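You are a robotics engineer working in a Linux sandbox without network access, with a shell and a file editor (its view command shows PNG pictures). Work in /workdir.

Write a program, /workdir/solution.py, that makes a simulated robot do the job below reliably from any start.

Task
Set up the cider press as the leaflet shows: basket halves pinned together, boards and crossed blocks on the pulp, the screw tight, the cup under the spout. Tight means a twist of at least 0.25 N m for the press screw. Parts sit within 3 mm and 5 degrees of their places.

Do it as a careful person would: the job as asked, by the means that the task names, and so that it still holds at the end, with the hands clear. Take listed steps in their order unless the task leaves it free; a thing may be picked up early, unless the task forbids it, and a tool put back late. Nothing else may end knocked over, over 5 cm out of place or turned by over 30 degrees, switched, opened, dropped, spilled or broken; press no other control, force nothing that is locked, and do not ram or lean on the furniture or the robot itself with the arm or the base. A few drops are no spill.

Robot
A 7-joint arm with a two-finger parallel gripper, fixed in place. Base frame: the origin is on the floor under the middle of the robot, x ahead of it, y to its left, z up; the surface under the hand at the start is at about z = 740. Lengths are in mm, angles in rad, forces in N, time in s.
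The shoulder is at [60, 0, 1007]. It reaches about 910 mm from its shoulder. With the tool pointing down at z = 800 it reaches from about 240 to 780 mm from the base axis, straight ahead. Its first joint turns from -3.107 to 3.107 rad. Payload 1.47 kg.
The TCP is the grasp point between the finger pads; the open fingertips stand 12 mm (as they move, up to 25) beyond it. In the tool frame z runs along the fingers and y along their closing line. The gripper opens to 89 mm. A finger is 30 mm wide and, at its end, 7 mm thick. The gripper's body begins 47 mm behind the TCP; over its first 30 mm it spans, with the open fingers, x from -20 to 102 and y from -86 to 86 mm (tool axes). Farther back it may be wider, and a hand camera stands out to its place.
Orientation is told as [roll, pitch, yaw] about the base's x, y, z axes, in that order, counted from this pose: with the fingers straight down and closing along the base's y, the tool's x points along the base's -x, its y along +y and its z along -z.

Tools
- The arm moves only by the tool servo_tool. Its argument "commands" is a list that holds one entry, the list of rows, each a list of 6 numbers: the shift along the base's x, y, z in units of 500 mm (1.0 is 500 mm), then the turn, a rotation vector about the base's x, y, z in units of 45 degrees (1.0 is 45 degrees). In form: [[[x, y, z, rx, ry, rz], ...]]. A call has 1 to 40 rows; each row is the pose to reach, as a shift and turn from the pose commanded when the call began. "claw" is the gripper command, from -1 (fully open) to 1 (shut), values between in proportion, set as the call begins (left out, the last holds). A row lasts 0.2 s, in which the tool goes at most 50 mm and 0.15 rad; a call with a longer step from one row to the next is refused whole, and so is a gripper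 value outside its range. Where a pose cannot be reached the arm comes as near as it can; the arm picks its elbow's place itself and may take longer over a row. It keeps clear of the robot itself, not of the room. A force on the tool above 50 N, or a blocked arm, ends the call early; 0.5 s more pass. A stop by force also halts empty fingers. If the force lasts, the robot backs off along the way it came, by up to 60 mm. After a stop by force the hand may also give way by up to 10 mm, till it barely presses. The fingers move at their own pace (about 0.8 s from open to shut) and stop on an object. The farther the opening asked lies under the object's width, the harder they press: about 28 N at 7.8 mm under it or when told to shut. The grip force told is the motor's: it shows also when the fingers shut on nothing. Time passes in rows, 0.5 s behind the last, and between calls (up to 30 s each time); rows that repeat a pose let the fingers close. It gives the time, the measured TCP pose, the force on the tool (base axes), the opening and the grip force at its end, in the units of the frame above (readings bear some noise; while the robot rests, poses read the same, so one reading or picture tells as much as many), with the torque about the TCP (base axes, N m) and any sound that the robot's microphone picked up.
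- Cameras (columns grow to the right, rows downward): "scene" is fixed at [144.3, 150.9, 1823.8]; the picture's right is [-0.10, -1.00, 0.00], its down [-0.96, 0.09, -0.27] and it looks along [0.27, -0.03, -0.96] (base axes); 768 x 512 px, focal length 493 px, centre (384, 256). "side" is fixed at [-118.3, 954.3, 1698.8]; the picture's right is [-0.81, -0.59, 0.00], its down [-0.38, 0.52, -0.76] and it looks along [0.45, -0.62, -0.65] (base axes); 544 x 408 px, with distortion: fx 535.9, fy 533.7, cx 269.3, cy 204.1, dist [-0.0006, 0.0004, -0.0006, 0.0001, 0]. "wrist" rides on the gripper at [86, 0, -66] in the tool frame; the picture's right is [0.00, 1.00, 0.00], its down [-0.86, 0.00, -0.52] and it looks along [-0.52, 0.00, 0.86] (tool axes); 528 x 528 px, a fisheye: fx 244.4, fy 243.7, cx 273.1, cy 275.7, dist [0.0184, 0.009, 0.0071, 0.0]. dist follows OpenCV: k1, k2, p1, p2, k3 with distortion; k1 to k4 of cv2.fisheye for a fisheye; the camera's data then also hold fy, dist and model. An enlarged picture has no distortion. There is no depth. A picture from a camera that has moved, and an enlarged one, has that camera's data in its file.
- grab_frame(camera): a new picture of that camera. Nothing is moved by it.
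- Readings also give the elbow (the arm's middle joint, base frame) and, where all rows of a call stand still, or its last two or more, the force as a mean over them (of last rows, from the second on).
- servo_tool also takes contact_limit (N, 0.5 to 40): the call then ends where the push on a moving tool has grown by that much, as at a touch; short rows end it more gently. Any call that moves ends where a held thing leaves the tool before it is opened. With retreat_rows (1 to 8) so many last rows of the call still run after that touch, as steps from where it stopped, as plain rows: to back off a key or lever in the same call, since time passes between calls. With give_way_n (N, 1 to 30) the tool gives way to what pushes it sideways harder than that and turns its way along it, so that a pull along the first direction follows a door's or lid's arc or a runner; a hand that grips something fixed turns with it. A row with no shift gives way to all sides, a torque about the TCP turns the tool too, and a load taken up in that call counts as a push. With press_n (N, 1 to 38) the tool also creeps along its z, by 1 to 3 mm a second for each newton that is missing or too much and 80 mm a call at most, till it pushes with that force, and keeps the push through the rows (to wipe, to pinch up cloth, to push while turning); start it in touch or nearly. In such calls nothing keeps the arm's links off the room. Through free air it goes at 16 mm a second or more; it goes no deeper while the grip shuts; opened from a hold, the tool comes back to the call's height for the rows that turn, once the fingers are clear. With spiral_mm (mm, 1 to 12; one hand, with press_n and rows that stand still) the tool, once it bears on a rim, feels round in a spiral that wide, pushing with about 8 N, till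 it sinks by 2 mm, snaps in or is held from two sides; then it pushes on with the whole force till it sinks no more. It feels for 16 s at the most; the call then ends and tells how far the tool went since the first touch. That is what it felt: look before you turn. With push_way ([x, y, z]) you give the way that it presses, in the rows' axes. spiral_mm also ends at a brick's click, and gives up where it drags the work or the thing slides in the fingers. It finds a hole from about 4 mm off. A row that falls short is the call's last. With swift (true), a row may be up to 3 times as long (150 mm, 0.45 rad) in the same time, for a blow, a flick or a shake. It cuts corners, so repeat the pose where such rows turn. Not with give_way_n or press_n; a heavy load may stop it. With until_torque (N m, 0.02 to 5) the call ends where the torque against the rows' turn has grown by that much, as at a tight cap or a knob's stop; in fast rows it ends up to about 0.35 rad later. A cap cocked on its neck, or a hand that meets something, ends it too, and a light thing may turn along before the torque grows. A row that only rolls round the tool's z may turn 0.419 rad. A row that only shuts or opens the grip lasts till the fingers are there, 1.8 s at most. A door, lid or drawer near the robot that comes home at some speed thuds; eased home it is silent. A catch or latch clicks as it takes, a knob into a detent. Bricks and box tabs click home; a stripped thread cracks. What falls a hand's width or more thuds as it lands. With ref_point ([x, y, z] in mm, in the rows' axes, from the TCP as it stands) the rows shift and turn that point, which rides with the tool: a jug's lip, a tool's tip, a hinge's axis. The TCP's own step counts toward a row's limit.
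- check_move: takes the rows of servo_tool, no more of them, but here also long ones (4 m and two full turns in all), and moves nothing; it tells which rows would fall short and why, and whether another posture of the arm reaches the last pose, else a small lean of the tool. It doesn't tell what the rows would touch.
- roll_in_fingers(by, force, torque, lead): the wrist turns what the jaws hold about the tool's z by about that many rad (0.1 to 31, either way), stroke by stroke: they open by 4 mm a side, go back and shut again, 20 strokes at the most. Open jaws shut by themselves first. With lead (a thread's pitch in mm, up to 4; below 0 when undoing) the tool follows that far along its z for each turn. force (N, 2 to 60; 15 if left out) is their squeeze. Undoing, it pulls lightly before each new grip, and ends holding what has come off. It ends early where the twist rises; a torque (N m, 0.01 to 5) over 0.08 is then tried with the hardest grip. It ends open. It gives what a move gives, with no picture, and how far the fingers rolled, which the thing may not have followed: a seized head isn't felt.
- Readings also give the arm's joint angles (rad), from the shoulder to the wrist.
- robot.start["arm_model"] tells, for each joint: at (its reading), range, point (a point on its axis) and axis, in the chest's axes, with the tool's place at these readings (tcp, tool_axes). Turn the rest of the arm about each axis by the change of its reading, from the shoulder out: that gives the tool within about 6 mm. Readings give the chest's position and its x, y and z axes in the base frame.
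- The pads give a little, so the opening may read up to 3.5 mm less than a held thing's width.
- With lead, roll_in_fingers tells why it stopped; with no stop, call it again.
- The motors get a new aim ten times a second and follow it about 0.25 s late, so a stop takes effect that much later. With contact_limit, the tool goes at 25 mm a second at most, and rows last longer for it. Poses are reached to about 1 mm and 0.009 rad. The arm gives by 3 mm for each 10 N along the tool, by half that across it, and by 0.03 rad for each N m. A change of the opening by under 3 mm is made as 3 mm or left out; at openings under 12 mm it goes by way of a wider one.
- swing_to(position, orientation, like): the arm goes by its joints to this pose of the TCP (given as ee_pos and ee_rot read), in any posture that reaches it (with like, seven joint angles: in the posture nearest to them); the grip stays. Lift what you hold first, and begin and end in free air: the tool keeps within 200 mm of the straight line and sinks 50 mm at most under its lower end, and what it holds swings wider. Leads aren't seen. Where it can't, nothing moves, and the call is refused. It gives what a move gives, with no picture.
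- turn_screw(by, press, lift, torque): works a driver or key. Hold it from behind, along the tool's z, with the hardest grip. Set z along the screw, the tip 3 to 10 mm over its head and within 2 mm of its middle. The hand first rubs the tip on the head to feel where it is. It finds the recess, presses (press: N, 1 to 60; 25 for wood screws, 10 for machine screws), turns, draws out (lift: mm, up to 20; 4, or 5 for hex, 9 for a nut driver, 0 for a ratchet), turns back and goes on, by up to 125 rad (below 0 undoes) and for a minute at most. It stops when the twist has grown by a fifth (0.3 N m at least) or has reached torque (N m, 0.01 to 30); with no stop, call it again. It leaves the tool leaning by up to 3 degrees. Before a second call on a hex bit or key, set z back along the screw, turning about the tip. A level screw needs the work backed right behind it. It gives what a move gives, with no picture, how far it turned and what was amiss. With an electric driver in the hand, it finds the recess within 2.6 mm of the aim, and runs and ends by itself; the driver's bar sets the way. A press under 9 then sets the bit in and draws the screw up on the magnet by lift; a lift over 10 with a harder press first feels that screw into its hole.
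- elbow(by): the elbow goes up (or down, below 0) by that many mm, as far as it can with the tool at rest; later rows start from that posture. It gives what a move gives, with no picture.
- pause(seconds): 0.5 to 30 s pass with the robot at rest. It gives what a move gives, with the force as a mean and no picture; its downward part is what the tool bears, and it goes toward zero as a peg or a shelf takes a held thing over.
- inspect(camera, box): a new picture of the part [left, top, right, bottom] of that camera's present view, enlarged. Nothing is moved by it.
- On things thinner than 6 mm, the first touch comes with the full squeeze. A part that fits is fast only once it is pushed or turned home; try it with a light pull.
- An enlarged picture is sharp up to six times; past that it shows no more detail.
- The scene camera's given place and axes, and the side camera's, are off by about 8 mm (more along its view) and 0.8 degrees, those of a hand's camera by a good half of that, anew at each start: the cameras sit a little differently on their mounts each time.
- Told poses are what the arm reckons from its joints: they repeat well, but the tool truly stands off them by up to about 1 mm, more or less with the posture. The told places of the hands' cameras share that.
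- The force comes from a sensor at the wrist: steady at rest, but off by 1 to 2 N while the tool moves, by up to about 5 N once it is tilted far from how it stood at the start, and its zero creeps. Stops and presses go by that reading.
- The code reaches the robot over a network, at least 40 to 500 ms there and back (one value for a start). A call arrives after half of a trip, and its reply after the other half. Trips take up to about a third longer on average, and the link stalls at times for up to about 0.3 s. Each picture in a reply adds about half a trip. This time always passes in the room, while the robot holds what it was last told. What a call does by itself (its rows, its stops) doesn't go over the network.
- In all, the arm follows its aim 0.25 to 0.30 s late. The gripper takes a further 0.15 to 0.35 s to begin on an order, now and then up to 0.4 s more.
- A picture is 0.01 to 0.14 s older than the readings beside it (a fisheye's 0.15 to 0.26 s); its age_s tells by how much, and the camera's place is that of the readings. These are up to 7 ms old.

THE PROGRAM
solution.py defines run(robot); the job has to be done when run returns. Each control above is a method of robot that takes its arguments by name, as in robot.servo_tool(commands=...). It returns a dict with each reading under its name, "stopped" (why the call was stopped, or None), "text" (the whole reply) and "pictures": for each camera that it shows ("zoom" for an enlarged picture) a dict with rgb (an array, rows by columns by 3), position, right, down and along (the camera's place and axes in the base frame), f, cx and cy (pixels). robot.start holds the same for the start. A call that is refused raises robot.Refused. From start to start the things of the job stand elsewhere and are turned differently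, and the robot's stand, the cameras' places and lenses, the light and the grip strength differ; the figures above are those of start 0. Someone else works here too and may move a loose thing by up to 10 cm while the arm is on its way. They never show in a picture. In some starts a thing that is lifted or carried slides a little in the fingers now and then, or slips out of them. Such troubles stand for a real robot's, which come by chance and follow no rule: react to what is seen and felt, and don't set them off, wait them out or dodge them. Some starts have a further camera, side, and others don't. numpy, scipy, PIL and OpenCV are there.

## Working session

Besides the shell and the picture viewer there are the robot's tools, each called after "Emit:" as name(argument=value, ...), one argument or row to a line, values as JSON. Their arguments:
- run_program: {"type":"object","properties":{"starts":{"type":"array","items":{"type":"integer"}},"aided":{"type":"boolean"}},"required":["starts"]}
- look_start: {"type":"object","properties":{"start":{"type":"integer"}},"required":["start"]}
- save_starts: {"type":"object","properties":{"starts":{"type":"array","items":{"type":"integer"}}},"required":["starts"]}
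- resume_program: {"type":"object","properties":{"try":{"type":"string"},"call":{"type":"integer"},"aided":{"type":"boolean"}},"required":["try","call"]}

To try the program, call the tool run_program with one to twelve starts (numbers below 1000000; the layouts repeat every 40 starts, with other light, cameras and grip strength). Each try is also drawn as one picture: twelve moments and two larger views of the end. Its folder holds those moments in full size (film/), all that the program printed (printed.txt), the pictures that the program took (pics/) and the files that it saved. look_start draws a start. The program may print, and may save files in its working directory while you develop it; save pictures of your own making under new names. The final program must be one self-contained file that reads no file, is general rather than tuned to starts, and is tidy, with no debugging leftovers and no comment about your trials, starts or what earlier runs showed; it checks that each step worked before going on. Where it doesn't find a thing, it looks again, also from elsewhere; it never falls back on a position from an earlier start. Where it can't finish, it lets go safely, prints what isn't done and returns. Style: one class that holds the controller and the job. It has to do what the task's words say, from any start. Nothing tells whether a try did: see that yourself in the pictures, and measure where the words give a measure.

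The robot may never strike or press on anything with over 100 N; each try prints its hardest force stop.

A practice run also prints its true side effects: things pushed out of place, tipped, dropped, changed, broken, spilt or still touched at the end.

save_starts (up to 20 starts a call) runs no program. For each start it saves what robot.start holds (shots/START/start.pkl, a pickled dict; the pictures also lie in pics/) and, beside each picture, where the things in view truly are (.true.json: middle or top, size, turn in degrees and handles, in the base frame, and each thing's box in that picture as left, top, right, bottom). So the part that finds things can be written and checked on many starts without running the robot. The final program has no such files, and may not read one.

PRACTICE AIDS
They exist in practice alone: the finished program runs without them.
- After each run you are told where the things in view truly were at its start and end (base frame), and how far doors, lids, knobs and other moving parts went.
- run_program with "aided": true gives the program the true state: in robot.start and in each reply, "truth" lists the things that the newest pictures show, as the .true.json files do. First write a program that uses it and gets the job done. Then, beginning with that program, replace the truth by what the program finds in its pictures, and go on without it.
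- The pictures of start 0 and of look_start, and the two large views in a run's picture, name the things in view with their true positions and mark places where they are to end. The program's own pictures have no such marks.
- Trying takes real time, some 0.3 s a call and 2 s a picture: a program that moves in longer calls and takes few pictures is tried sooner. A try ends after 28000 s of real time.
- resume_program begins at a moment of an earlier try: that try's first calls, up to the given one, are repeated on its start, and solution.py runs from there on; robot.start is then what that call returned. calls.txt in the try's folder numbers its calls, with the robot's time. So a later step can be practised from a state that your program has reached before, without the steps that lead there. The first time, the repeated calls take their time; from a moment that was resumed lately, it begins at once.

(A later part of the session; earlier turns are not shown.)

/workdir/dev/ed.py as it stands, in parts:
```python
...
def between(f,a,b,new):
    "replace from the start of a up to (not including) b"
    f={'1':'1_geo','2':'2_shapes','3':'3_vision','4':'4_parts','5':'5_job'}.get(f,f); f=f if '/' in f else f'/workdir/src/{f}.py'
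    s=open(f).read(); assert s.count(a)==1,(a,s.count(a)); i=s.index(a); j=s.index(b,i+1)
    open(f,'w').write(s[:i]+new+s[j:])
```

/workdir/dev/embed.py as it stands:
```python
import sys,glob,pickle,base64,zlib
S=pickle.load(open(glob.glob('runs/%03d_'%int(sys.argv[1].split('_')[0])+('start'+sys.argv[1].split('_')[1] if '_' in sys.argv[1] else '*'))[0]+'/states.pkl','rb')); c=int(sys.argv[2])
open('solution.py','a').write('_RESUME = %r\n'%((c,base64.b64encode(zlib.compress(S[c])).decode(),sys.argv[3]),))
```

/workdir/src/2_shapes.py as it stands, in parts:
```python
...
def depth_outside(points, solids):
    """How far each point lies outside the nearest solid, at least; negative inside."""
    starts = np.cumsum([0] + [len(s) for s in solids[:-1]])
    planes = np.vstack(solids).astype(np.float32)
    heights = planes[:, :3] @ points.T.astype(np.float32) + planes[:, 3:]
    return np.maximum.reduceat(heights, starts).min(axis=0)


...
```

```bash
cd /workdir; cat dev/hook.py dev/build.sh dev/plansim.py dev/log.sh dev/final.py dev/lib.py; ls runs | tail -20
```

```text
import pickle, traceback, time as _time
np.set_printoptions(precision=2, suppress=True, linewidth=220)
_D = Record(lookouts=[], views=[], truth=[], calls=0, time=0, file=None, t0=_time.time())
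_NAMES = {'press stand':'stand','basket half':'basket half','pressing board':'board','pressing block':'block','thrust disc':'disc','locking pin':'pin','juice cup':'cup','press screw':'screw','pin rack':'rack'}
_MID = {'stand':(30,0,84.5),'basket half':(38.5,0,55),'board':(31,0,13),'block':(0,0,10),'disc':(0,0,9),'pin':(0,0,2),'cup':(0,0,26),'rack':(0,0,20),'screw':(0,0,61.5)}
def dbg(*a):
    if _D.file is None: _D.file = open('dbg.txt', 'w')
    a = [round(float(x), 2) if isinstance(x, (float, np.floating)) else x for x in a]
    print(f'{_D.calls:3d}', *a, file=_D.file, flush=True)
def six(p):
    s = untwist(p); return '[%.1f %.1f %.1f | %.1f %.1f %.1f]' % (*s[:3], *np.degrees(s[3:]))
def err(t):
    c = apply(t.pose, _MID[t.kind]); ds = [c - o['centre'] for o in _D.truth if _NAMES.get(o['name']) == t.kind]
    return 'E(%.1f %.1f %.1f) z%.1f' % (*min(ds, key=norm), t.pose[2,3]-740) if ds else '@(%.0f %.0f %.0f)' % tuple(c)
def hand_err(job, pose, first=False):
    t = job.held; c = apply(pose, _MID[t.kind]); os_ = [o for o in _D.truth if _NAMES.get(o['name']) == t.kind]
    if not os_: return ''
    o = min(os_, key=lambda o: norm(o['centre'] - c)); h = apply(inv(job.tool), o['centre']); mine = apply(inv(job.tool), c)
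    if first: _D.h0 = h; _D.m0 = mine; return ''
    return 'T(%.1f %.1f %.1f) M(%.1f %.1f %.1f) tilt %s/%.0f' % (*(h - _D.h0), *(mine - _D.m0), o['tilt'], np.degrees(np.arccos(min(1, pose[2, 2]))))
def keep(job, view):
    _D.views.append(dict(call=_D.calls, rgb=cv2.imencode('.png', _D.picture['rgb'])[1], picture={k: v for k, v in _D.picture.items() if k != 'rgb'}, gap=job.gap, correction=job.correction,
        things=[(t.kind, (job.tool @ t.in_hand if t is job.held else t.pose).copy(), t is job.held) for t in ([job.stand] if job.stand else []) + job.things], truth=_D.truth))
def cand(t, guess, found):
    os_ = [o for o in _D.truth if _NAMES.get(o['name']) == t.kind]; c = apply(t.pose, _MID[t.kind]); d = min([norm(c - o['centre']) for o in os_] or [99])
    if (found.quality > 0.62) != (d < 6) or found.quality > .62 and (found.quality < .7 or d > 3): dbg('   cand', t.kind, np.array([guess.quality, guess.alone, found.edges, found.colour, found.alone]), found.count, err(t))
def all_tiles(job, view, point):
    _D.lookouts.append(dict(call=_D.calls, point=point, stand=job.stand.pose.copy()))
    if len(_D.lookouts) <= 0:
        for cell in product(range(3), range(3)): view.tiles[cell] = job.picture([TILE_EDGES[list(cell)] - 2, TILE_EDGES[np.add(cell, 1)] + 2])
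class _Spy:
    def __init__(s, r): s.r = r; s.start = r.start; s.Refused = r.Refused; _D.truth = r.start.get('truth', [])
    def __getattr__(s, n):
        def f(**k):
            _D.calls += 1
            o = getattr(s.r, n)(**k); _D.time = o.get('time', _D.time)
            if o.get('truth'): _D.truth = o['truth']
            if 'left the tool' in str(o.get('stopped')): dbg('   SLIP at', np.round(o['ee_pos']), 'gap', o['finger_gap'])
            if o.get('pictures'): _D.picture = list(o['pictures'].values())[-1]
            for line in o['text'].split('\n'):
                if any(w in line.lower() for w in ('sound', 'heard', 'thud', 'click', 'crack')): dbg('   TEXT', line[:200])
            for line in o['text'].split('\n'):
                if line.startswith('hardest') and line != getattr(_D, 'hard', ''): _D.hard = line; dbg('   HARD', line, o['stopped'])
            return o
        return f
_STATES = {}
def checkpoint(job):
    d = {k: v for k, v in job.__dict__.items() if k not in ('robot', 'lens')}
    d['lens'] = Record(**{k: v for k, v in job.lens.__dict__.items() if k not in ('image', 'tones', 'blurred')})
    _STATES[_D.calls] = pickle.dumps((d, _D.truth)); dbg('CHECKPOINT')
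_RESUME = None
def debug_run(robot):
    try:
        if _RESUME:
            import base64, zlib
            job = CiderPress.__new__(CiderPress); job.robot = _Spy(robot); d, _D.truth = pickle.loads(zlib.decompress(base64.b64decode(_RESUME[1])))
            job.__dict__.update(d); _D.calls = _RESUME[0]
            for (k, old), (_, new) in zip(job.steps, leaflet_steps()):
                for a, b in zip(old, new):
                    if a.thing is None: a.pose = b.pose
            exec(_RESUME[2])
        else:
            job = CiderPress(_Spy(robot)); job.run()
    except Exception as e:
        dbg(traceback.format_exc()); print('EXC', repr(e))
    dbg('END time', _D.time, 'real', round(_time.time() - _D.t0), 'cpu', round(_time.process_time()))
    pickle.dump(_D.views, open('views.pkl', 'wb')); pickle.dump(_STATES, open('states.pkl', 'wb')); pickle.dump(_D.lookouts, open('lookouts.pkl', 'wb'))
#!/bin/bash
# build.sh            -> clean final;  build.sh dbg [RUN CALL [code]] -> with hook (resuming from that checkpoint)
cd /workdir
if [ "$1" = dbg ]; then cat src/[1-5]_*.py dev/hook.py > solution.py; else cat src/[1-5]_*.py | grep -v '#D$' > solution.py; fi
if [ -n "$2" ]; then python3 dev/embed.py "$2" "$3" "${4:-job.assemble()}"; fi
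python3 -c "import ast;ast.parse(open('solution.py').read())" && wc -l solution.py
import sys; sys.path.insert(0,'/workdir/dev'); import lib; from lib import *
lib.VERBOSE=False
W=pickle.load(open('/workdir/dev/worlds.pkl','rb'))
def world(s):
    st=pickle.load(open(f'/workdir/shots/{s}/start.pkl','rb')); job=CiderPress(Record(start=st)); w=W[s]
    job.stand=Record(kind='stand',pose=w['stand'],seated=True); job.furniture=job.furniture+w['furniture'][2:]; job.bench=w['bench']
    job.things=[Record(kind=k,pose=p,seated=False) for k,p in w['things']]
    return job
def lean(t): return round(np.degrees(np.arccos(min(1,-t[2,2]))))
def why(job,t,spots):
    import collections
    names=['floor','col','wall','leaf','leaf2','stand']+[x.kind for x in job.things]; G=grips_of(t); obs=job.obstacles()
    tools=[t.pose@g.tool for g in G]; j,s=job.inverse([shift(*job.way_out(t)[-1])@a if b==35 else a@shift(z=-b) for a in tools for b in(0,35,70)]); j=j.reshape(-1,3,7); ok=np.isfinite(s.reshape(-1,3).max(axis=1))
    R=[(job.room(j[k],G[k].opening,obs).min(axis=0),k) for k in np.flatnonzero(ok)]; R.sort(key=lambda r:-r[0].min()); good=[k for r,k in R if r.min()>.3]
    msg=f'   {t.kind} r={norm(t.pose[:2,3]-[60,0]):.0f} grips {len(G)} reach {ok.sum()} free {len(good)} '
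    if not good: return msg+str([(lean(G[k].tool),{n:round(v) for n,v in zip(names,r) if v<.3}) for r,k in R[:4]])
    names=['floor','col','wall','leaf','leaf2','stand']+[x.kind for x in job.things if x is not t]; obs=job.obstacles(t); n=SYMMETRY[t.kind]; P=[]
    for sp in spots:
        pr=[(k,turn(2*pi*i/n*Z)) for k in good for i in range(n)]; ways=[(0,0,0),*WAY_IN[t.kind]]
        j,s=job.inverse([job.stand.pose@shift(*w)@sp.pose@a@G[k].tool for k,a in pr for w in ways]); j=j.reshape(len(pr),-1,7); ok=np.isfinite(s.reshape(len(pr),-1).max(axis=1))
        P+=[(job.room(j[i],G[pr[i][0]].width+7,obs).min(axis=0),pr[i][0]) for i in np.flatnonzero(ok)[:400]]
    P.sort(key=lambda r:-r[0].min())
    return msg+f'leans {sorted({lean(G[k].tool) for k in good})} put reach {len(P)} '+str([(lean(G[k].tool),{n:round(v) for n,v in zip(names,r) if v<.3}) for r,k in P[:3]])
def apply_plan(job,p,out):
    out.append((f'{p.thing.kind[:3]}{p.cost:.1f}/' if p.cost>3.2 or p.thing.kind=='screw' else '')+str(lean(p.grip.tool))+('' if p.spot else 'STAGE'))
    p.thing.pose=p.target
    if p.spot: p.spot.thing=p.thing
if __name__=='__main__':
  for s in (map(int,sys.argv[1:]) if len(sys.argv)>1 else range(40)):
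    job=world(s); job.mark_work_area(); out=[]; notes=[]; t0=time.time()
    for kind, spots in dict(job.steps[2:]).items():
        for t in [t for t in job.things if t.kind==kind and job.walled_in(t)]:
            p=job.stopover(t,spots); out.append('early-'+kind)
            if np.isfinite(p.cost): apply_plan(job,p,out)
            else: out.append('FAIL')
    for kind,spots in job.steps:
        for it in range(5):
            loose=job.loose(kind); free=[p for p in spots if p.thing is None]
            if not free or not loose: break
            try: apply_plan(job,job.choose(kind,free),out)
            except Setback:
                out.append(kind[:3].upper()+':XXX'); notes.append(why(job,loose[0],free)); loose[0].pose=job.stand.pose@free[0].pose; loose[0].seated=True; free[0].thing=loose[0]
    print(s,' '.join(out),f't{time.time()-t0:.0f}',*['\n'+n for n in notes],flush=True)
#!/bin/bash
# log.sh RUN [grep -v pattern]: condensed logs
for d in /workdir/runs/$(printf %03d $1)_start${3:-*}; do echo "== $(basename $d)"; cut -c1-${W:-150} $d/dbg.txt | grep -v '^  *File\|\^\^\|^$\|CHECK' | grep -v "${2:-zzzz}"; done
# final.py RUN [starts]: true offsets of the parts from their places (stand frame), at the last picture (or at calls given with @)
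import sys; sys.path.insert(0,'/workdir/dev'); from lib import *
def offsets(T,axis=None):
    P=[(o,*true_pose(o)) for o in T if o['name'] in NAMES]; S=[p for o,k,p in P if k=='stand']
    if not S: return None
    S=S[0]; S[2,3]=740; out=[]
    for kind,spots in leaflet_steps():
        for sp in spots:
            want=apply(sp.pose*np.array([[1,1,1,kind not in('board','basket half')]]*2+[[1]*4]*2),MID[kind]); c=[(norm((apply(inv(S),o['centre'])-want)*[1,1,.3 if kind=='screw' else 1]),o,p) for o,k,p in P if k==kind]
            if not c: out.append((kind,None)); continue
            d,o,p=min(c,key=lambda x:x[0]); e=apply(inv(S),o['centre'])-want; per=360/SYMMETRY[kind]
            y=0 if SYMMETRY[kind]>2 else (np.degrees(untwist(inv(S@sp.pose)@p)[5])+per/2)%per-per/2
            out.append((kind,e,y,o['tilt']))
    return out
def fmt(out): return ' '.join(o[0][:3]+('?' if o[1] is None else ' far' if norm(o[1][:2])>30 else '(%.0f,%.0f,%.0f%s%s)'%(*(o[1]+.01),' y%.0f'%o[2] if abs(o[2])>2.5 else '',' t%d'%o[3] if o[3]>1 else '')+'!'*int(norm(o[1]*[1,1,o[0]!='screw'])>2.9)) for o in out).replace('-0','0')
def merged(D,upto=1e9):
    T={}
    for d in D:
        if d['call']<=upto:
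            for n in {o['name'] for o in d['truth']}:
                new=[o for o in d['truth'] if o['name']==n]
                T[n]=new if len(new)>=PARTS.get(NAMES.get(n),1) else new+[o for o in T.get(n,[]) if all(norm(np.subtract(o['centre'],q['centre']))>12 for q in new)]
    return [o for v in T.values() for o in v]
if __name__=='__main__':
    for d in sorted(glob.glob(f'/workdir/runs/{int(sys.argv[1]):03d}_*')):
        s=d.split('start')[1]; args=[a for a in sys.argv[2:] if a[0]!='@']
        if args and s not in args: continue
        D=load(f'{sys.argv[1]}_{s}')
        for c in [int(a[1:]) for a in sys.argv[2:] if a[0]=='@'] or [1e9]: print(s,fmt(offsets(merged(D,c))))
import sys,pickle,time,glob; sys.path.insert(0,'/workdir/dev')
for _f in sorted(glob.glob('/workdir/src/[1-5]_*.py'))+['/workdir/dev/hook.py']: exec(compile(open(_f).read(),_f,'exec'))
from truth import truth
from montage import montage
def dbg(*a):
    if VERBOSE: print(*[round(float(x), 2) if isinstance(x, (float, np.floating)) else x for x in a])
VERBOSE=True
def checkpoint(job): pass
NAMES=_NAMES
def true_pose(o):
    k=NAMES.get(o['name']); c=o['centre']; y=radians(o['yaw'])
    off={'stand':(-90,30,84.5),'basket half':(90,38.5,55),'board':(90,31,13),'block':(0,0,10),'disc':(0,0,9),'pin':(0,0,2),'cup':(0,0,26),'rack':(0,0,20),'screw':(0,0,61.5)}[k]
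    return k,shift(*c)@turn((y+radians(off[0]))*Z)@shift(-off[1],0,-off[2])
def add_hand(v,gap):
    tool=v.told@inv(CAMERA_MOUNT); h=hand_shape(round(gap)); v.hand=moved(tool,h).solids; v.hand_corners=[apply(tool,c) for c in h.corners]
    return v
def rundir(n):
    a,_,b=str(n).partition('_'); return glob.glob(f'/workdir/runs/{int(a):03d}_'+(f'start{b}' if b else '*'))[0]
def load(n): return pickle.load(open(rundir(n)+'/views.pkl','rb'))
def mkview(d,corr=None):
    v=add_hand(view_of({**d['picture'],'rgb':cv2.imdecode(d['rgb'],1)},d['correction'] if corr is None else corr),d['gap']); v.call=d['call']; v.things=d['things']; return v
def draw(v,items,scale=1,rgb=None):
    im=np.clip(v.image**2-10,0,255).astype(np.uint8)[:,:,::-1]; im=cv2.resize(im,None,fx=scale,fy=scale,interpolation=cv2.INTER_CUBIC).copy()
    for form,pose,col,*oth in items:
        e=visible_edges(v,form,pose,oth[0] if oth else [])
        for p in (project(v,apply(pose,e[:,:3]))+.5)*scale-.5: cv2.circle(im,(int(p[0]*16),int(p[1]*16)),8,col,-1,cv2.LINE_AA,4)
    if hasattr(v,'call'): cv2.putText(im,str(v.call),(3,16),0,0.6,(0,255,255),1)
    return im
def state(n,c=None):
    S=pickle.load(open(rundir(n)+'/states.pkl','rb')); job=CiderPress.__new__(CiderPress); job.__dict__.update(pickle.loads(S[c or max(S)])[0]); return job
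MID=_MID
012_start0
013_start0
014_start0
015_start0
016_start0
017_start0
018_start0
018_start5
019_start0
019_start1
019_start2
019_start5
020_start0
020_start1
020_start2
020_start3
020_start4
020_start5
020_start6
020_start8
```

```bash
cd /workdir; export OMP_NUM_THREADS=1 OPENBLAS_NUM_THREADS=1; python3 -m cProfile -s tottime dev/plansim.py 3 2>&1 | head -30 | cut -c1-160; uptime; ps aux --sort=-%cpu | head -5 | cut -c1-150
```

```text
3 15 15 pin3.8/40 0 0 0 0 0 0 15 0 scr1.6/0 0 t21
         3982056 function calls (3966766 primitive calls) in 21.505 seconds

   Ordered by: internal time

   ncalls  tottime  percall  cumtime  percall filename:lineno(function)
    21180   10.970    0.001   10.970    0.001 {method 'reduceat' of 'numpy.ufunc' objects}
     2471    1.809    0.001   17.268    0.007 5_job.py:88(room)
     3901    1.647    0.000    2.190    0.001 5_job.py:37(forward)
    21180    1.498    0.000   13.163    0.001 2_shapes.py:220(depth_outside)
       65    0.642    0.010    2.868    0.044 5_job.py:49(inverse)
    47888    0.570    0.000    0.570    0.000 {method 'nonzero' of 'numpy.ndarray' objects}
    46442    0.426    0.000    0.426    0.000 {method 'reduce' of 'numpy.ufunc' objects}
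    21180    0.311    0.000    0.311    0.000 {method 'at' of 'numpy.ufunc' objects}
     1430    0.287    0.000    0.305    0.000 _linalg.py:382(solve)
   112749    0.174    0.000    0.239    0.000 _twodim_base_impl.py:176(eye)
    31330    0.163    0.000    0.293    0.000 _shape_base_impl.py:1211(tile)
    24749    0.138    0.000    0.271    0.000 shape_base.py:220(vstack)
     7802    0.121    0.000    0.132    0.000 shape_base.py:380(stack)
     4372    0.096    0.000    0.126    0.000 _index_tricks_impl.py:344(__getitem__)
    67/64    0.090    0.001    0.094    0.001 {built-in method _imp.create_dynamic}
     1433    0.083    0.000    0.090    0.000 _linalg.py:2380(det)
    84829    0.078    0.000    0.875    0.000 fromnumeric.py:51(_wrapfunc)
    24749    0.076    0.000    0.121    0.000 shape_base.py:80(atleast_2d)
     2093    0.070    0.000    0.115    0.000 numeric.py:2373(isclose)
    60359    0.070    0.000    0.070    0.000 {method 'astype' of 'numpy.ndarray' objects}
    25646    0.069    0.000    0.157    0.000 fromnumeric.py:41(_wrapit)
     1431    0.066    0.000    0.071    0.000 _shape_base_impl.py:676(dstack)
377625/376306    0.064    0.000    0.064    0.000 {built-in method builtins.len}
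    21180    0.060    0.000    0.060    0.000 {method 'cumsum' of 'numpy.ndarray' objects}
 02:48:06 up  3:42,  0 users,  load average: 0.79, 2.28, 1.69
USER       PID %CPU %MEM    VSZ   RSS TTY      STAT START   TIME COMMAND
root         1  0.3  0.3  65440 13424 ?        S<Ll Dec26   0:40 /process_api --firecracker-init --addr 0.0.0.0:2024 --max-ws-buffer-size 32768 --bloc
root      4000  0.2  0.0      0     0 ?        I    01:48   0:10 [kdamond.0]
root      4246  0.0  0.0      0     0 ?        I    02:02   0:00 [kworker/1:1-mm_percpu_wq]
```

```bash
cd /workdir/dev; python3 - <<'EOF1'
from ed import *
between('2','def depth_outside','def hidden','''def depth_outside(points, solids):
    """How far each point lies outside the nearest solid, at least; negative inside."""
    columns = np.vstack([points.T, np.ones(len(points))]).astype(np.float32)
    return np.min([(np.float32(planes) @ columns).max(axis=0) for planes in solids], axis=0)


''')
EOF1
sed -n '/def depth_outside/,/def hidden/p' ../src/2_shapes.py; cat ed.py; cd ..; export OMP_NUM_THREADS=1 OPENBLAS_NUM_THREADS=1; python3 -m cProfile -s tottime dev/plansim.py 3 2>&1 | head -14 | cut -c1-160
```

```text
def depth_outside(points, solids):
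    """How far each point lies outside the nearest solid, at least; negative inside."""
    columns = np.vstack([points.T, np.ones(len(points))]).astype(np.float32)
    return np.min([(np.float32(planes) @ columns).max(axis=0) for planes in solids], axis=0)


def hidden(points, eye, solids):
def sub(f,a,b,n=1):
    f={'1':'1_geo','2':'2_shapes','3':'3_vision','4':'4_parts','5':'5_job'}.get(f,f); f=f if '/' in f else f'/workdir/src/{f}.py'
    s=open(f).read(); assert s.count(a)>=1,('missing',a[:70])
    if n==1: assert s.count(a)==1,('many',a[:70],s.count(a))
    open(f,'w').write(s.replace(a,b))
def between(f,a,b,new):
    "replace from the start of a up to (not including) b"
    f={'1':'1_geo','2':'2_shapes','3':'3_vision','4':'4_parts','5':'5_job'}.get(f,f); f=f if '/' in f else f'/workdir/src/{f}.py'
    s=open(f).read(); assert s.count(a)==1,(a,s.count(a)); i=s.index(a); j=s.index(b,i+1)
    open(f,'w').write(s[:i]+new+s[j:])
3 15 15 pin3.8/40 0 0 0 0 0 0 15 0 scr1.6/0 0 t9
         4003235 function calls (3987945 primitive calls) in 9.787 seconds

   Ordered by: internal time

   ncalls  tottime  percall  cumtime  percall filename:lineno(function)
     2471    1.501    0.001    5.906    0.002 5_job.py:88(room)
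     3901    1.492    0.000    1.950    0.000 5_job.py:37(forward)
    21180    1.357    0.000    2.427    0.000 2_shapes.py:220(depth_outside)
   192997    0.810    0.000    0.810    0.000 {method 'reduce' of 'numpy.ufunc' objects}
       65    0.613    0.009    2.715    0.042 5_job.py:49(inverse)
    47888    0.582    0.000    0.582    0.000 {method 'nonzero' of 'numpy.ndarray' objects}
     1430    0.277    0.000    0.293    0.000 _linalg.py:382(solve)
    21180    0.270    0.000    0.270    0.000 {method 'at' of 'numpy.ufunc' objects}
```

```bash
cd /workdir; export OMP_NUM_THREADS=1 OPENBLAS_NUM_THREADS=1; (python3 dev/plansim.py $(seq 0 19) > /tmp/p1.txt 2>&1 &) ; python3 dev/plansim.py $(seq 20 39) > /tmp/p2.txt 2>&1; sleep 5; cat /tmp/p1.txt /tmp/p2.txt | cut -c1-330
```

```text
0 0 0 10 10 0 0 0 0 blo3.2/15 15 0 scr5.3/80STAGE scr1.9/60 cup4.1/20 t13
1 15 15 pin3.9/30 0 0 0 0 0 15 15 0 scr1.1/0 0 t9
2 0 0 0 0 0 0 0 0 0 15 0 scr2.7/60 0 t9
3 15 15 pin3.8/40 0 0 0 0 0 0 15 0 scr1.6/0 0 t9
4 15 0 pin3.5/40 10 0 0 0 0 blo3.9/15 0 0 scr1.1/0 15 t9
5 0 0 pin5.1/40 0 0 0 0 0 blo3.7/15 15 0 scr1.1/0 0 t9
6 0 0 0 0 0 0 0 0 0 15 0 scr5.6/20 0 t9
7 bas3.7/40 bas3.3/40 10 10 0 0 0 0 15 15 0 scr5.5/80STAGE scr1.9/60 0 t11
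8 15 30 0 0 0 0 0 0 15 15 0 scr1.6/40 0 t8
9 bas3.5/40 15 pin3.5/30 10 15 0 0 0 15 0 0 scr1.9/15 0 t8
10 15 15 20 10 0 0 0 0 30 15 0 scr4.6/80STAGE scr1.4/20 0 t11
11 0 0 0 0 0 0 0 0 blo3.3/15 blo3.3/15 0 scr7.7/90STAGE scr1.9/60 0 t12
12 30 30 pin3.6/30 20 boa4.7/15 15 15 0 30 15 15 scr2.6/15 0 t7
13 30 0 10 10 0 0 0 0 0 15 0 scr5.4/90STAGE scr2.2/60 0 t11
14 15 15 0 0 0 0 0 0 0 0 0 scr6.1/70STAGE scr1.8/50 0 t10
15 early-board boa8.1/15STAGE 30 0 0 0 0 boa5.3/15STAGE 0 0 0 15 15 0 scr2.5/60 0 t11
16 30 0 10 0 15 0 0 0 blo4.0/0 15 0 scr2.2/60 0 t9
17 15 30 10 20 0 0 0 0 blo3.3/15 15 0 scr3.8/60 0 t7
18 early-block blo4.3/15STAGE 15 0 0 0 15 0 0 0 15 15 0 scr4.8/60 0 t11
19 15 0 pin4.6/40 10 0 0 0 0 15 15 0 scr1.4/0 0 t8
20 30 bas4.4/40STAGE 15 20 10 15 0 0 0 15 15 0 scr1.9/50 0 t11
21 0 0 10 10 0 0 0 0 15 30 0 scr2.1/60 0 t10
22 0 0 0 0 0 0 0 0 blo3.4/15 blo3.3/15 0 scr2.5/60 0 t9
23 bas3.4/40 15 20 10 15 0 0 0 30 15 15 scr5.7/90STAGE scr1.8/50 0 t11
24 15 0 0 0 0 0 0 0 15 0 0 scr5.2/80STAGE scr1.8/50 0 t12
25 30 15 pin3.8/40 0 0 0 0 0 15 15 0 scr1.1/0 0 t9
26 0 0 10 10 0 0 0 0 15 15 0 scr5.1/70 0 t9
27 30 30 pin4.4/40 0STAGE 30 0 BOA:XXX 15 15 blo3.9/30 blo7.6/0STAGE blo5.8/15 15 scr5.0/90STAGE scr1.6/40 0 t20 
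   board r=725 grips 98 reach 56 free 31 leans [0, 15, 30, 45] put reach 0 []
28 15 15 pin3.8/40 10 boa4.3/30 0 0 0 15 15 0 scr2.0/15 0 t8
29 30 15 10 0 15 0 0 0 0 15 0 scr1.9/50 0 t9
30 15 30 10 10 15 0 0 0 0 15 0 scr4.9/80STAGE scr1.7/50 0 t11
31 0 0 pin3.6/40 10 0 0 0 0 0 0 0 scr1.3/0 0 t8
32 15 0 pin4.0/40 0 0 0 0 0 0 15 15 scr1.1/0 CUP:XXX t19 
   cup r=305 grips 132 reach 110 free 62 leans [0, 15, 20, 30] put reach 400 [(30, {'stand': -3}), (30, {'stand': -3}), (30, {'stand': -3})]
33 0 0 pin4.1/30 0 0 0 0 0 15 0 0 scr1.1/0 0 t8
34 30 15 10 0 15 15 0 0 0 15 0 scr2.0/60 0 t8
35 0 0 pin3.4/30 10 0 0 0 0 0 15 0 scr1.1/0 cup4.0/0 t8
36 15 15 0 0 0 0 0 0 blo4.6/0 15 0 scr2.6/50 0 t7
37 15 0 0 0 0 0 0 0 0 0 0 scr7.2/90STAGE scr1.9/60 0 t11
38 0 0 0 0 0 0 0 0 0 0 0 scr2.6/60 0 t8
39 early-screw FAIL 0 0 0 0 0 0 0 0 15 15 0 SCR:XXX 0 t8 
   screw r=294 grips 64 reach 6 free 0 [(110, {'stand': -13, 'basket half': -12}), (100, {'stand': -13}), (90, {'col': -18, 'stand': -4}), (120, {'stand': -21, 'basket half': -13, 'board': -14, 'block': -15, 'disc': -14})]
```

```bash
cd /workdir; dev/build.sh dbg
```

```text
1606 solution.py
```

Emit:
run_program(
  starts=[0,3,4,5,6,8,9,10],
  aided=true,
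)

```text
start 0: the program ran to its end; ended at 672 s after 372 calls; force stops 0; side effects: none; picture: runs/021_start0/film.png
truly, at the start (base frame, mm): press stand middle [441.0, 106.0, 824.0], turned -90.0 degrees; basket half middle [553.0, 370.0, 795.0], turned -90.0 degrees; pressing board middle [441.0, 405.0, 753.0], turned -133.0 degrees; basket half middle [679.0, -233.0, 795.0], turned -64.0 degrees; pressing board middle [516.0, -227.0, 753.0], turned 152.0 degrees; pressing block middle [259.0, 143.0, 750.0], turned -165.0 degrees; pressing block middle [305.0, 283.0, 750.0], turned -133.0 degrees; pressing block middle [321.0, 364.0, 750.0], turned -67.0 degrees; pressing block middle [274.0, 458.0, 750.0], turned -12.0 degrees; thrust disc middle [436.0, -90.0, 749.0], turned -27.0 degrees; locking pin middle [296.0, -62.0, 782.0], turned -86.0 degrees; locking pin middle [300.0, -117.0, 782.0], turned -86.0 degrees; juice cup middle [403.0, 288.0, 766.0], turned -169.0 degrees; press screw middle [315.0, -277.0, 758.0], turned 84.0 degrees; pin rack middle [301.0, -127.0, 760.0], turned -86.0 degrees
truly, at the end (base frame, mm): press stand middle [441.0, 106.0, 824.0], turned -90.0 degrees; basket half middle [433.0, 106.0, 879.0], turned 89.0 degrees; pressing board middle [440.0, 106.0, 912.0], turned 90.0 degrees; basket half middle [509.0, 104.0, 879.0], turned -92.0 degrees; pressing board middle [474.0, -24.0, 763.0], turned 173.0 degrees; pressing block middle [259.0, 143.0, 750.0], turned -165.0 degrees; pressing block middle [305.0, 283.0, 750.0], turned -133.0 degrees; pressing block middle [321.0, 364.0, 750.0], turned -67.0 degrees; pressing block middle [274.0, 458.0, 750.0], turned -12.0 degrees; thrust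 disc middle [435.0, -91.0, 749.0], turned -27.0 degrees; locking pin middle [469.0, 22.0, 924.0], turned -95.0 degrees; locking pin middle [473.0, 188.0, 924.0], turned -94.0 degrees; juice cup middle [403.0, 288.0, 766.0], turned -169.0 degrees; press screw middle [315.0, -277.0, 758.0], turned 84.0 degrees; pin rack middle [300.0, -127.0, 760.0], turned -85.0 degrees; leaflet middle [715.0, 287.0, 873.0], turned -93.0 degrees

start 3: the program ran to its end; ended at 744 s after 401 calls; force stops 0; side effects: none; picture: runs/021_start3/film.png
truly, at the start (base frame, mm): press stand middle [308.0, 516.0, 824.0], turned -46.0 degrees; basket half middle [243.0, 766.0, 795.0], turned -44.0 degrees; pressing board middle [15.0, 679.0, 753.0], turned 139.0 degrees; basket half middle [588.0, 451.0, 795.0], turned -94.0 degrees; pressing board middle [506.0, 238.0, 753.0], turned -25.0 degrees; pressing block middle [19.0, 507.0, 750.0], turned -124.0 degrees; pressing block middle [132.0, 423.0, 750.0], turned -160.0 degrees; pressing block middle [-39.0, 610.0, 750.0], turned 0.0 degrees; pressing block middle [125.0, 715.0, 750.0], turned 49.0 degrees; thrust disc middle [404.0, 345.0, 749.0], turned -48.0 degrees; locking pin middle [369.0, 232.0, 782.0], turned -47.0 degrees; locking pin middle [407.0, 192.0, 782.0], turned -47.0 degrees; juice cup middle [118.0, 599.0, 766.0], turned -102.0 degrees; press screw middle [455.0, 141.0, 801.0], turned -47.0 degrees; pin rack middle [414.0, 185.0, 760.0], turned -47.0 degrees
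truly, at the end (base frame, mm): press stand middle [308.0, 516.0, 824.0], turned -46.0 degrees; basket half middle [358.0, 564.0, 879.0], turned -45.0 degrees; pressing board middle [308.0, 515.0, 912.0], turned 134.0 degrees; basket half middle [303.0, 511.0, 879.0], turned 134.0 degrees; pressing board middle [353.0, 560.0, 912.0], turned -46.0 degrees; pressing block middle [349.0, 519.0, 935.0], turned 134.0 degrees; pressing block middle [312.0, 519.0, 955.0], turned -136.0 degrees; pressing block middle [311.0, 556.0, 935.0], turned -46.0 degrees; pressing block middle [348.0, 556.0, 955.0], turned 44.0 degrees; thrust disc middle [330.0, 536.0, 974.0], turned 87.0 degrees; locking pin middle [389.0, 479.0, 924.0], turned -45.0 degrees; locking pin middle [272.0, 597.0, 924.0], turned 133.0 degrees; juice cup middle [118.0, 599.0, 766.0], turned -102.0 degrees; press screw middle [536.0, 337.0, 801.0], turned -117.0 degrees; pin rack middle [414.0, 185.0, 760.0], turned -47.0 degrees

start 4: the program ran to its end; ended at 1158 s after 458 calls; force stops 0; side effects: none; picture: runs/021_start4/film.png
truly, at the start (base frame, mm): press stand middle [486.0, 107.0, 824.0], turned -101.0 degrees; basket half middle [565.0, 378.0, 795.0], turned -86.0 degrees; pressing board middle [327.0, 359.0, 753.0], turned -1.0 degrees; basket half middle [766.0, -43.0, 795.0], turned -47.0 degrees; pressing board middle [436.0, -278.0, 753.0], turned 38.0 degrees; pressing block middle [275.0, 69.0, 750.0], turned 35.0 degrees; pressing block middle [264.0, 255.0, 750.0], turned -52.0 degrees; pressing block middle [350.0, 473.0, 750.0], turned 66.0 degrees; pressing block middle [472.0, 442.0, 750.0], turned -147.0 degrees; thrust disc middle [427.0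, -100.0, 749.0], turned -95.0 degrees; locking pin middle [288.0, -74.0, 782.0], turned -87.0 degrees; locking pin middle [291.0, -129.0, 782.0], turned -87.0 degrees; juice cup middle [454.0, 320.0, 766.0], turned -116.0 degrees; press screw middle [295.0, -199.0, 801.0], turned -87.0 degrees; short green log middle [330.0, 535.0, 750.0], turned 0.0 degrees; short plain log middle [330.0, 585.0, 750.0], turned 0.0 degrees
truly, at the end (base frame, mm): press stand middle [486.0, 106.0, 824.0], turned -101.0 degrees; basket half middle [479.0, 107.0, 879.0], turned 79.0 degrees; pressing board middle [485.0, 106.0, 912.0], turned 79.0 degrees; basket half middle [553.0, 92.0, 879.0], turned -102.0 degrees; pressing board middle [547.0, 95.0, 912.0], turned -101.0 degrees; pressing block middle [540.0, 94.0, 955.0], turned -12.0 degrees; pressing block middle [490.0, 105.0, 955.0], turned -12.0 degrees; pressing block middle [521.0, 125.0, 935.0], turned 79.0 degrees; pressing block middle [511.0, 74.0, 935.0], turned -101.0 degrees; thrust disc middle [515.0, 100.0, 974.0], turned 163.0 degrees; locking pin middle [532.0, 181.0, 924.0], turned -103.0 degrees; locking pin middle [499.0, 18.0, 924.0], turned -102.0 degrees; juice cup middle [382.0, 127.0, 782.0], turned -127.0 degrees; press screw middle [515.0, 100.0, 950.0], turned 120.0 degrees; pin rack middle [292.0, -139.0, 760.0], turned -87.0 degrees; leaflet middle [768.0, 294.0, 873.0], turned -91.0 degrees

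start 5: the program ran to its end; ended at 883 s after 386 calls; force stops 0; side effects: none; picture: runs/021_start5/film.png
truly, at the start (base frame, mm): press stand middle [546.0, 37.0, 824.0], turned -89.0 degrees; basket half middle [614.0, 286.0, 795.0], turned -111.0 degrees; pressing board middle [474.0, 395.0, 753.0], turned -91.0 degrees; basket half middle [671.0, -250.0, 795.0], turned 54.0 degrees; pressing board middle [498.0, -276.0, 753.0], turned -172.0 degrees; pressing block middle [477.0, 178.0, 750.0], turned 90.0 degrees; pressing block middle [338.0, 7.0, 750.0], turned 167.0 degrees; pressing block middle [321.0, 318.0, 750.0], turned -55.0 degrees; pressing block middle [402.0, 367.0, 750.0], turned -176.0 degrees; thrust disc middle [496.0, -155.0, 749.0], turned -84.0 degrees; locking pin middle [365.0, -127.0, 782.0], turned -91.0 degrees; locking pin middle [364.0, -182.0, 782.0], turned -91.0 degrees; juice cup middle [428.0, 250.0, 766.0], turned -178.0 degrees; press screw middle [363.0, -252.0, 801.0], turned -91.0 degrees; pin rack middle [364.0, -192.0, 760.0], turned -91.0 degrees
truly, at the end (base frame, mm): press stand middle [546.0, 36.0, 824.0], turned -89.0 degrees; basket half middle [538.0, 35.0, 879.0], turned 91.0 degrees; pressing board middle [608.0, 37.0, 912.0], turned -89.0 degrees; basket half middle [615.0, 37.0, 879.0], turned -90.0 degrees; pressing board middle [544.0, 35.0, 912.0], turned 91.0 degrees; pressing block middle [551.0, 35.0, 955.0], turned 1.0 degrees; pressing block middle [602.0, 37.0, 955.0], turned 1.0 degrees; pressing block middle [577.0, 62.0, 935.0], turned -89.0 degrees; pressing block middle [578.0, 10.0, 935.0], turned 91.0 degrees; thrust disc middle [576.0, 36.0,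 974.0], turned -173.0 degrees; locking pin middle [577.0, -47.0, 924.0], turned -87.0 degrees; locking pin middle [575.0, 119.0, 924.0], turned 94.0 degrees; juice cup middle [441.0, 34.0, 782.0], turned 2.0 degrees; press screw middle [576.0, 37.0, 950.0], turned -178.0 degrees; leaflet middle [816.0, 178.0, 873.0], turned -90.0 degrees; pin rack middle [364.0, -192.0, 760.0], turned -91.0 degrees

start 6: the program ran to its end; ended at 1072 s after 463 calls; force stops 0; side effects: none; picture: runs/021_start6/film.png
truly, at the start (base frame, mm): press stand middle [558.0, 41.0, 824.0], turned -88.0 degrees; basket half middle [690.0, 307.0, 795.0], turned 112.0 degrees; pressing board middle [519.0, 334.0, 753.0], turned -78.0 degrees; basket half middle [693.0, -209.0, 795.0], turned 129.0 degrees; pressing board middle [541.0, -299.0, 753.0], turned -76.0 degrees; pressing block middle [540.0, 228.0, 750.0], turned 99.0 degrees; pressing block middle [403.0, 266.0, 750.0], turned -129.0 degrees; pressing block middle [357.0, 357.0, 750.0], turned 38.0 degrees; pressing block middle [407.0, 442.0, 750.0], turned 93.0 degrees; thrust disc middle [525.0, -140.0, 749.0], turned -90.0 degrees; locking pin middle [402.0, -154.0, 782.0], turned -89.0 degrees; locking pin middle [403.0, -209.0, 782.0], turned -89.0 degrees; juice cup middle [365.0, 28.0, 766.0], turned -86.0 degrees; press screw middle [398.0, -348.0, 758.0], turned 62.0 degrees; pin rack middle [403.0, -219.0, 760.0], turned -89.0 degrees
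truly, at the end (base frame, mm): press stand middle [558.0, 40.0, 824.0], turned -88.0 degrees; basket half middle [551.0, 39.0, 879.0], turned 92.0 degrees; pressing board middle [556.0, 39.0, 912.0], turned 92.0 degrees; basket half middle [626.0, 41.0, 879.0], turned -88.0 degrees; pressing board middle [620.0, 41.0, 912.0], turned -89.0 degrees; pressing block middle [614.0, 41.0, 955.0], turned -178.0 degrees; pressing block middle [561.0, 41.0, 955.0], turned 2.0 degrees; pressing block middle [588.0, 14.0, 935.0], turned -88.0 degrees; pressing block middle [586.0, 67.0, 935.0], turned 92.0 degrees; thrust disc middle [587.0, 41.0, 974.0], turned 152.0 degrees; locking pin middle [591.0, -42.0, 924.0], turned -88.0 degrees; locking pin middle [586.0, 123.0, 924.0], turned -89.0 degrees; juice cup middle [453.0, 37.0, 782.0], turned -20.0 degrees; press screw middle [588.0, 41.0, 950.0], turned -54.0 degrees; pin rack middle [403.0, -219.0, 760.0], turned -89.0 degrees

start 8: the program ran to its end; ended at 808 s after 434 calls; force stops 0; side effects: none; picture: runs/021_start8/film.png
truly, at the start (base frame, mm): press stand middle [373.0, 436.0, 824.0], turned -40.0 degrees; basket half middle [268.0, 737.0, 795.0], turned 134.0 degrees; pressing board middle [133.0, 692.0, 753.0], turned -51.0 degrees; basket half middle [746.0, 377.0, 795.0], turned -4.0 degrees; pressing board middle [643.0, 206.0, 753.0], turned 125.0 degrees; pressing block middle [213.0, 507.0, 750.0], turned -37.0 degrees; pressing block middle [135.0, 538.0, 750.0], turned 128.0 degrees; pressing block middle [95.0, 562.0, 750.0], turned -45.0 degrees; pressing block middle [7.0, 578.0, 750.0], turned 52.0 degrees; thrust disc middle [513.0, 281.0, 749.0],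 turned -36.0 degrees; locking pin middle [411.0, 238.0, 782.0], turned -51.0 degrees; locking pin middle [446.0, 195.0, 782.0], turned -51.0 degrees; juice cup middle [270.0, 600.0, 766.0], turned -134.0 degrees; press screw middle [584.0, 98.0, 758.0], turned 5.0 degrees; short green log middle [-4.0, 682.0, 750.0], turned 45.0 degrees; short plain log middle [-39.0, 718.0, 750.0], turned 45.0 degrees
truly, at the end (base frame, mm): press stand middle [373.0, 436.0, 824.0], turned -40.0 degrees; basket half middle [367.0, 431.0, 879.0], turned 140.0 degrees; pressing board middle [412.0, 484.0, 912.0], turned -40.0 degrees; basket half middle [418.0, 489.0, 879.0], turned -40.0 degrees; pressing board middle [372.0, 435.0, 912.0], turned 140.0 degrees; pressing block middle [408.0, 480.0, 955.0], turned 50.0 degrees; pressing block middle [372.0, 477.0, 935.0], turned 140.0 degrees; pressing block middle [375.0, 440.0, 955.0], turned 50.0 degrees; pressing block middle [412.0, 443.0, 935.0], turned -40.0 degrees; thrust disc middle [392.0, 459.0, 974.0], turned -46.0 degrees; locking pin middle [456.0, 406.0, 924.0], turned -43.0 degrees; locking pin middle [330.0, 513.0, 924.0], turned -44.0 degrees; juice cup middle [270.0, 600.0, 766.0], turned -134.0 degrees; press screw middle [594.0, 98.0, 757.0], turned -5.0 degrees; pin rack middle [453.0, 188.0, 760.0], turned -51.0 degrees

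start 9: the program ran to its end; ended at 918 s after 444 calls; force stops 0; side effects: none; picture: runs/021_start9/film.png
truly, at the start (base frame, mm): press stand middle [407.0, 477.0, 824.0], turned -45.0 degrees; basket half middle [262.0, 790.0, 795.0], turned -17.0 degrees; pressing board middle [147.0, 710.0, 753.0], turned 120.0 degrees; basket half middle [681.0, 409.0, 795.0], turned -45.0 degrees; pressing board middle [688.0, 221.0, 753.0], turned -117.0 degrees; pressing block middle [295.0, 315.0, 750.0], turned 22.0 degrees; pressing block middle [42.0, 579.0, 750.0], turned 165.0 degrees; pressing block middle [194.0, 557.0, 750.0], turned -57.0 degrees; pressing block middle [147.0, 444.0, 750.0], turned 34.0 degrees; thrust disc middle [550.0, 348.0, 749.0], turned 144.0 degrees; locking pin middle [472.0, 194.0, 782.0], turned -51.0 degrees; locking pin middle [507.0, 151.0, 782.0], turned -51.0 degrees; juice cup middle [282.0, 593.0, 766.0], turned 46.0 degrees; press screw middle [551.0, 97.0, 801.0], turned -51.0 degrees; short green log middle [-3.0, 682.0, 750.0], turned 45.0 degrees; short plain log middle [-39.0, 718.0, 750.0], turned 45.0 degrees
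truly, at the end (base frame, mm): press stand middle [407.0, 477.0, 824.0], turned -45.0 degrees; basket half middle [456.0, 525.0, 879.0], turned -45.0 degrees; pressing board middle [449.0, 520.0, 912.0], turned -45.0 degrees; basket half middle [402.0, 472.0, 879.0], turned 135.0 degrees; pressing board middle [406.0, 477.0, 912.0], turned 135.0 degrees; pressing block middle [447.0, 517.0, 955.0], turned 45.0 degrees; pressing block middle [447.0, 480.0, 935.0], turned 135.0 degrees; pressing block middle [410.0, 518.0, 935.0], turned -44.0 degrees; pressing block middle [410.0, 480.0, 955.0], turned -135.0 degrees; thrust disc middle [428.0, 499.0, 974.0], turned 8.0 degrees; locking pin middle [488.0, 440.0, 924.0], turned -45.0 degrees; locking pin middle [370.0, 557.0, 924.0], turned -46.0 degrees; juice cup middle [333.0, 404.0, 782.0], turned 93.0 degrees; press screw middle [428.0, 499.0, 950.0], turned 139.0 degrees

start 10: the program ran to its end; ended at 915 s after 477 calls; force stops 0; side effects: none; picture: runs/021_start10/film.png
truly, at the start (base frame, mm): press stand middle [381.0, 523.0, 824.0], turned -43.0 degrees; basket half middle [277.0, 740.0, 795.0], turned -56.0 degrees; pressing board middle [203.0, 631.0, 753.0], turned -43.0 degrees; basket half middle [645.0, 470.0, 795.0], turned -134.0 degrees; pressing board middle [622.0, 268.0, 753.0], turned -61.0 degrees; pressing block middle [82.0, 771.0, 750.0], turned 17.0 degrees; pressing block middle [151.0, 525.0, 750.0], turned -70.0 degrees; pressing block middle [52.0, 561.0, 750.0], turned -46.0 degrees; pressing block middle [26.0, 613.0, 750.0], turned -70.0 degrees; thrust disc middle [490.0, 332.0, 749.0], turned -22.0 degrees; locking pin middle [374.0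, 261.0, 782.0], turned -44.0 degrees; locking pin middle [413.0, 223.0, 782.0], turned -44.0 degrees; juice cup middle [180.0, 439.0, 766.0], turned -175.0 degrees; press screw middle [556.0, 156.0, 758.0], turned 76.0 degrees; pin rack middle [420.0, 216.0, 760.0], turned -44.0 degrees
truly, at the end (base frame, mm): press stand middle [381.0, 522.0, 824.0], turned -43.0 degrees; basket half middle [429.0, 572.0, 879.0], turned -43.0 degrees; pressing board middle [381.0, 521.0, 912.0], turned 137.0 degrees; basket half middle [377.0, 517.0, 879.0], turned 137.0 degrees; pressing board middle [424.0, 567.0, 912.0], turned -44.0 degrees; pressing block middle [384.0, 526.0, 955.0], turned 47.0 degrees; pressing block middle [420.0, 563.0, 955.0], turned 47.0 degrees; pressing block middle [422.0, 527.0, 935.0], turned -44.0 degrees; pressing block middle [384.0, 563.0, 935.0], turned -43.0 degrees; thrust disc middle [402.0, 543.0, 974.0], turned 114.0 degrees; locking pin middle [464.0, 487.0, 924.0], turned -41.0 degrees; locking pin middle [344.0, 601.0, 924.0], turned -41.0 degrees; juice cup middle [310.0, 446.0, 782.0], turned 48.0 degrees; press screw middle [402.0, 544.0, 950.0], turned 129.0 degrees; pin rack middle [420.0, 216.0, 760.0], turned -44.0 degrees
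```

```bash
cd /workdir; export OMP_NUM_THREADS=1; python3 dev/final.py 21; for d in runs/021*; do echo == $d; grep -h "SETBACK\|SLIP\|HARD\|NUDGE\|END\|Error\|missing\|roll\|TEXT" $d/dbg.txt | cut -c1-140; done
```

```text
0 bas(0,0,0) bas(1,2,0) pin(-2,1,0 y-4) pin(2,1,0 y-5) boa(0,0,0) boa far blo far blo far blo far blo far dis far scr far cup far
10 bas(-2,0,0) bas(-1,1,0) pin(-3,2,0)! pin(-1,2,0) boa(0,1,0) boa(-1,1,0) blo(-2,0,0) blo(-2,1,0) blo(-1,1,0) blo(-1,-1,0) dis(0,1,0) scr(0,0,-13) cup(-1,0,0)
3 bas(-1,0,0) bas(-1,0,0) pin(0,0,0) pin(-3,0,0) boa(0,1,0) boa(-2,0,0) blo(0,-1,0) blo(-2,0,0) blo(-1,-1,0) blo(-1,1,0) dis(0,1,0) scr far cup far
4 bas(-1,0,0) bas(0,1,0) pin(-1,1,0) pin(0,1,0) boa(0,0,0) boa(-1,-1,0) blo(-1,1,0) blo(-1,1,0) blo(1,1,0) blo(0,0,0) dis(0,0,0) scr(0,0,-13) cup(1,-1,0)
5 bas(0,1,0) bas(0,0,0) pin(0,1,0 y3) pin(0,1,0) boa(1,1,0) boa(-1,0,0) blo(-1,1,0) blo(-2,1,0) blo(0,0,0) blo(-1,1,0) dis(0,1,0) scr(0,0,-13) cup(0,0,0)
6 bas(-1,1,0) bas(1,1,0) pin(-1,1,0) pin(0,0,0) boa(1,1,0) boa(-1,1,0) blo(1,0,0) blo(1,1,0) blo(0,1,0) blo(1,-1,0) dis(1,0,0) scr(0,0,-13) cup(0,-1,0)
8 bas(-1,-1,0) bas(-1,0,0) pin(-1,1,0 y-4) pin(0,0,0 y-3) boa(0,0,0) boa(-1,-1,0) blo(-1,-1,0) blo(0,-1,0) blo(0,-1,0) blo(0,-1,0) dis(0,0,0) scr far cup far
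9 bas(-1,0,0) bas(0,1,0) pin(0,0,0) pin(-1,0,0) boa(0,-1,0) boa(1,-1,0) blo(-1,-1,0) blo(0,0,0) blo(-1,0,0) blo(0,0,0) dis(0,-1,0) scr(0,-1,-13) cup(-1,-1,0)
== runs/021_start0
 39 missing []
144 SETBACK the pin did not go down into its place
169 missing []
242 SETBACK the board is not where it was
254 missing []
267    SLIP at [ 500.   -1. 1024.] gap 0.0
267    TEXT heard: thud, thud
267 SETBACK the board has slipped out
322 missing ['board']
349 grip board [30.0 5.8 41.7 | -11.8 11.8 89.4] 24 2.68 to [0.4 0.0 159.0 | 0.0 0.0 0.0] NUDGE 1.8
372 SETBACK a board was not found
372 END time 672.1 real 471 cpu 32
== runs/021_start10
100 missing []
425    roll None 18.68 [402.5, 545.2, 1022.0]
426    roll the twist at the wrist rose to the torque asked for 7.02 [402.1, 544.3, 1019.2]
442 SETBACK the cup is not where it was
454 missing []
477 END time 915.0 real 693 cpu 40
== runs/021_start3
 33 missing []
320    SLIP at [ 395.  466. 1138.] gap 0.0
320    TEXT heard: thud
320 SETBACK the screw has slipped out
401 missing ['screw']
401 SETBACK a screw was not found
401 END time 740.3 real 518 cpu 42
== runs/021_start4
 62 missing []
187 grip board [30.0 -0.0 38.6 | 0.0 -0.0 90.0] 24 2.35 to [-0.4 0.0 159.0 | 0.0 0.0 180.0] NUDGE 1.9
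206 grip board [30.0 -0.0 38.6 | 0.0 -0.0 90.0] 24 2.37 to [-0.4 0.0 159.0 | 0.0 0.0 180.0] NUDGE 2.7
406    roll None 18.5 [515.4, 100.2, 1022.5]
407    roll the twist at the wrist rose to the torque asked for 6.82 [515.1, 100.4, 1020.6]
437 grip cup [-24.0 0.0 56.7 | -0.0 -0.0 -90.0] 19 2.43 to [135.0 0.0 16.0 | 0.0 0.0 0.0] NUDGE 1.9
458 END time 1157.3 real 800 cpu 41
== runs/021_start5
 39 missing []
352    roll None 18.33 [575.9, 36.9, 1021.9]
353    roll the twist at the wrist rose to the torque asked for 7.19 [576.5, 36.7, 1020.2]
386 END time 882.8 real 601 cpu 33
== runs/021_start6
 43 missing []
317 grip disc [-0.0 -0.0 32.0 | 0.0 -0.0 60.0] 42 1.94 to [0.0 0.0 225.0 | 0.0 0.0 0.0] NUDGE 1.9
349 SETBACK no free way for the arm
356 missing []
357 SETBACK no free way for the arm
358 missing []
415    roll None 18.33 [587.1, 40.6, 1019.9]
416    roll the twist at the wrist rose to the torque asked for 7.17 [587.2, 41.0, 1017.1]
444 grip cup [-12.0 20.8 56.7 | -0.0 -0.0 -150.0] 19 2.4 to [135.0 0.0 16.0 | 0.0 0.0 0.0] NUDGE 1.9
463 END time 1071.8 real 726 cpu 42
== runs/021_start8
 39 missing []
148 SETBACK the board is not where it was
163 missing []
345 SETBACK no free way for the arm
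352 missing []
363 SETBACK no free way for the arm
370 missing []
375 SETBACK something has been moved near the screw
382 missing []
394 SETBACK no free way for the arm
401 missing []
406 SETBACK something has been moved near the screw
413 missing []
426 SETBACK no free way for the arm
433 missing []
434 SETBACK no free way for the arm
434 END time 807.6 real 555 cpu 52
== runs/021_start9
 39 missing []
 49 SETBACK the basket half is not where it was
 59 missing []
 69 SETBACK the basket half is not where it was
 77 missing []
200 SETBACK the board is not where it was
205 missing []
413    roll None 18.85 [428.6, 498.7, 1020.2]
414    roll the twist at the wrist rose to the torque asked for 6.54 [428.4, 498.6, 1017.6]
444 END time 917.7 real 652 cpu 38
```

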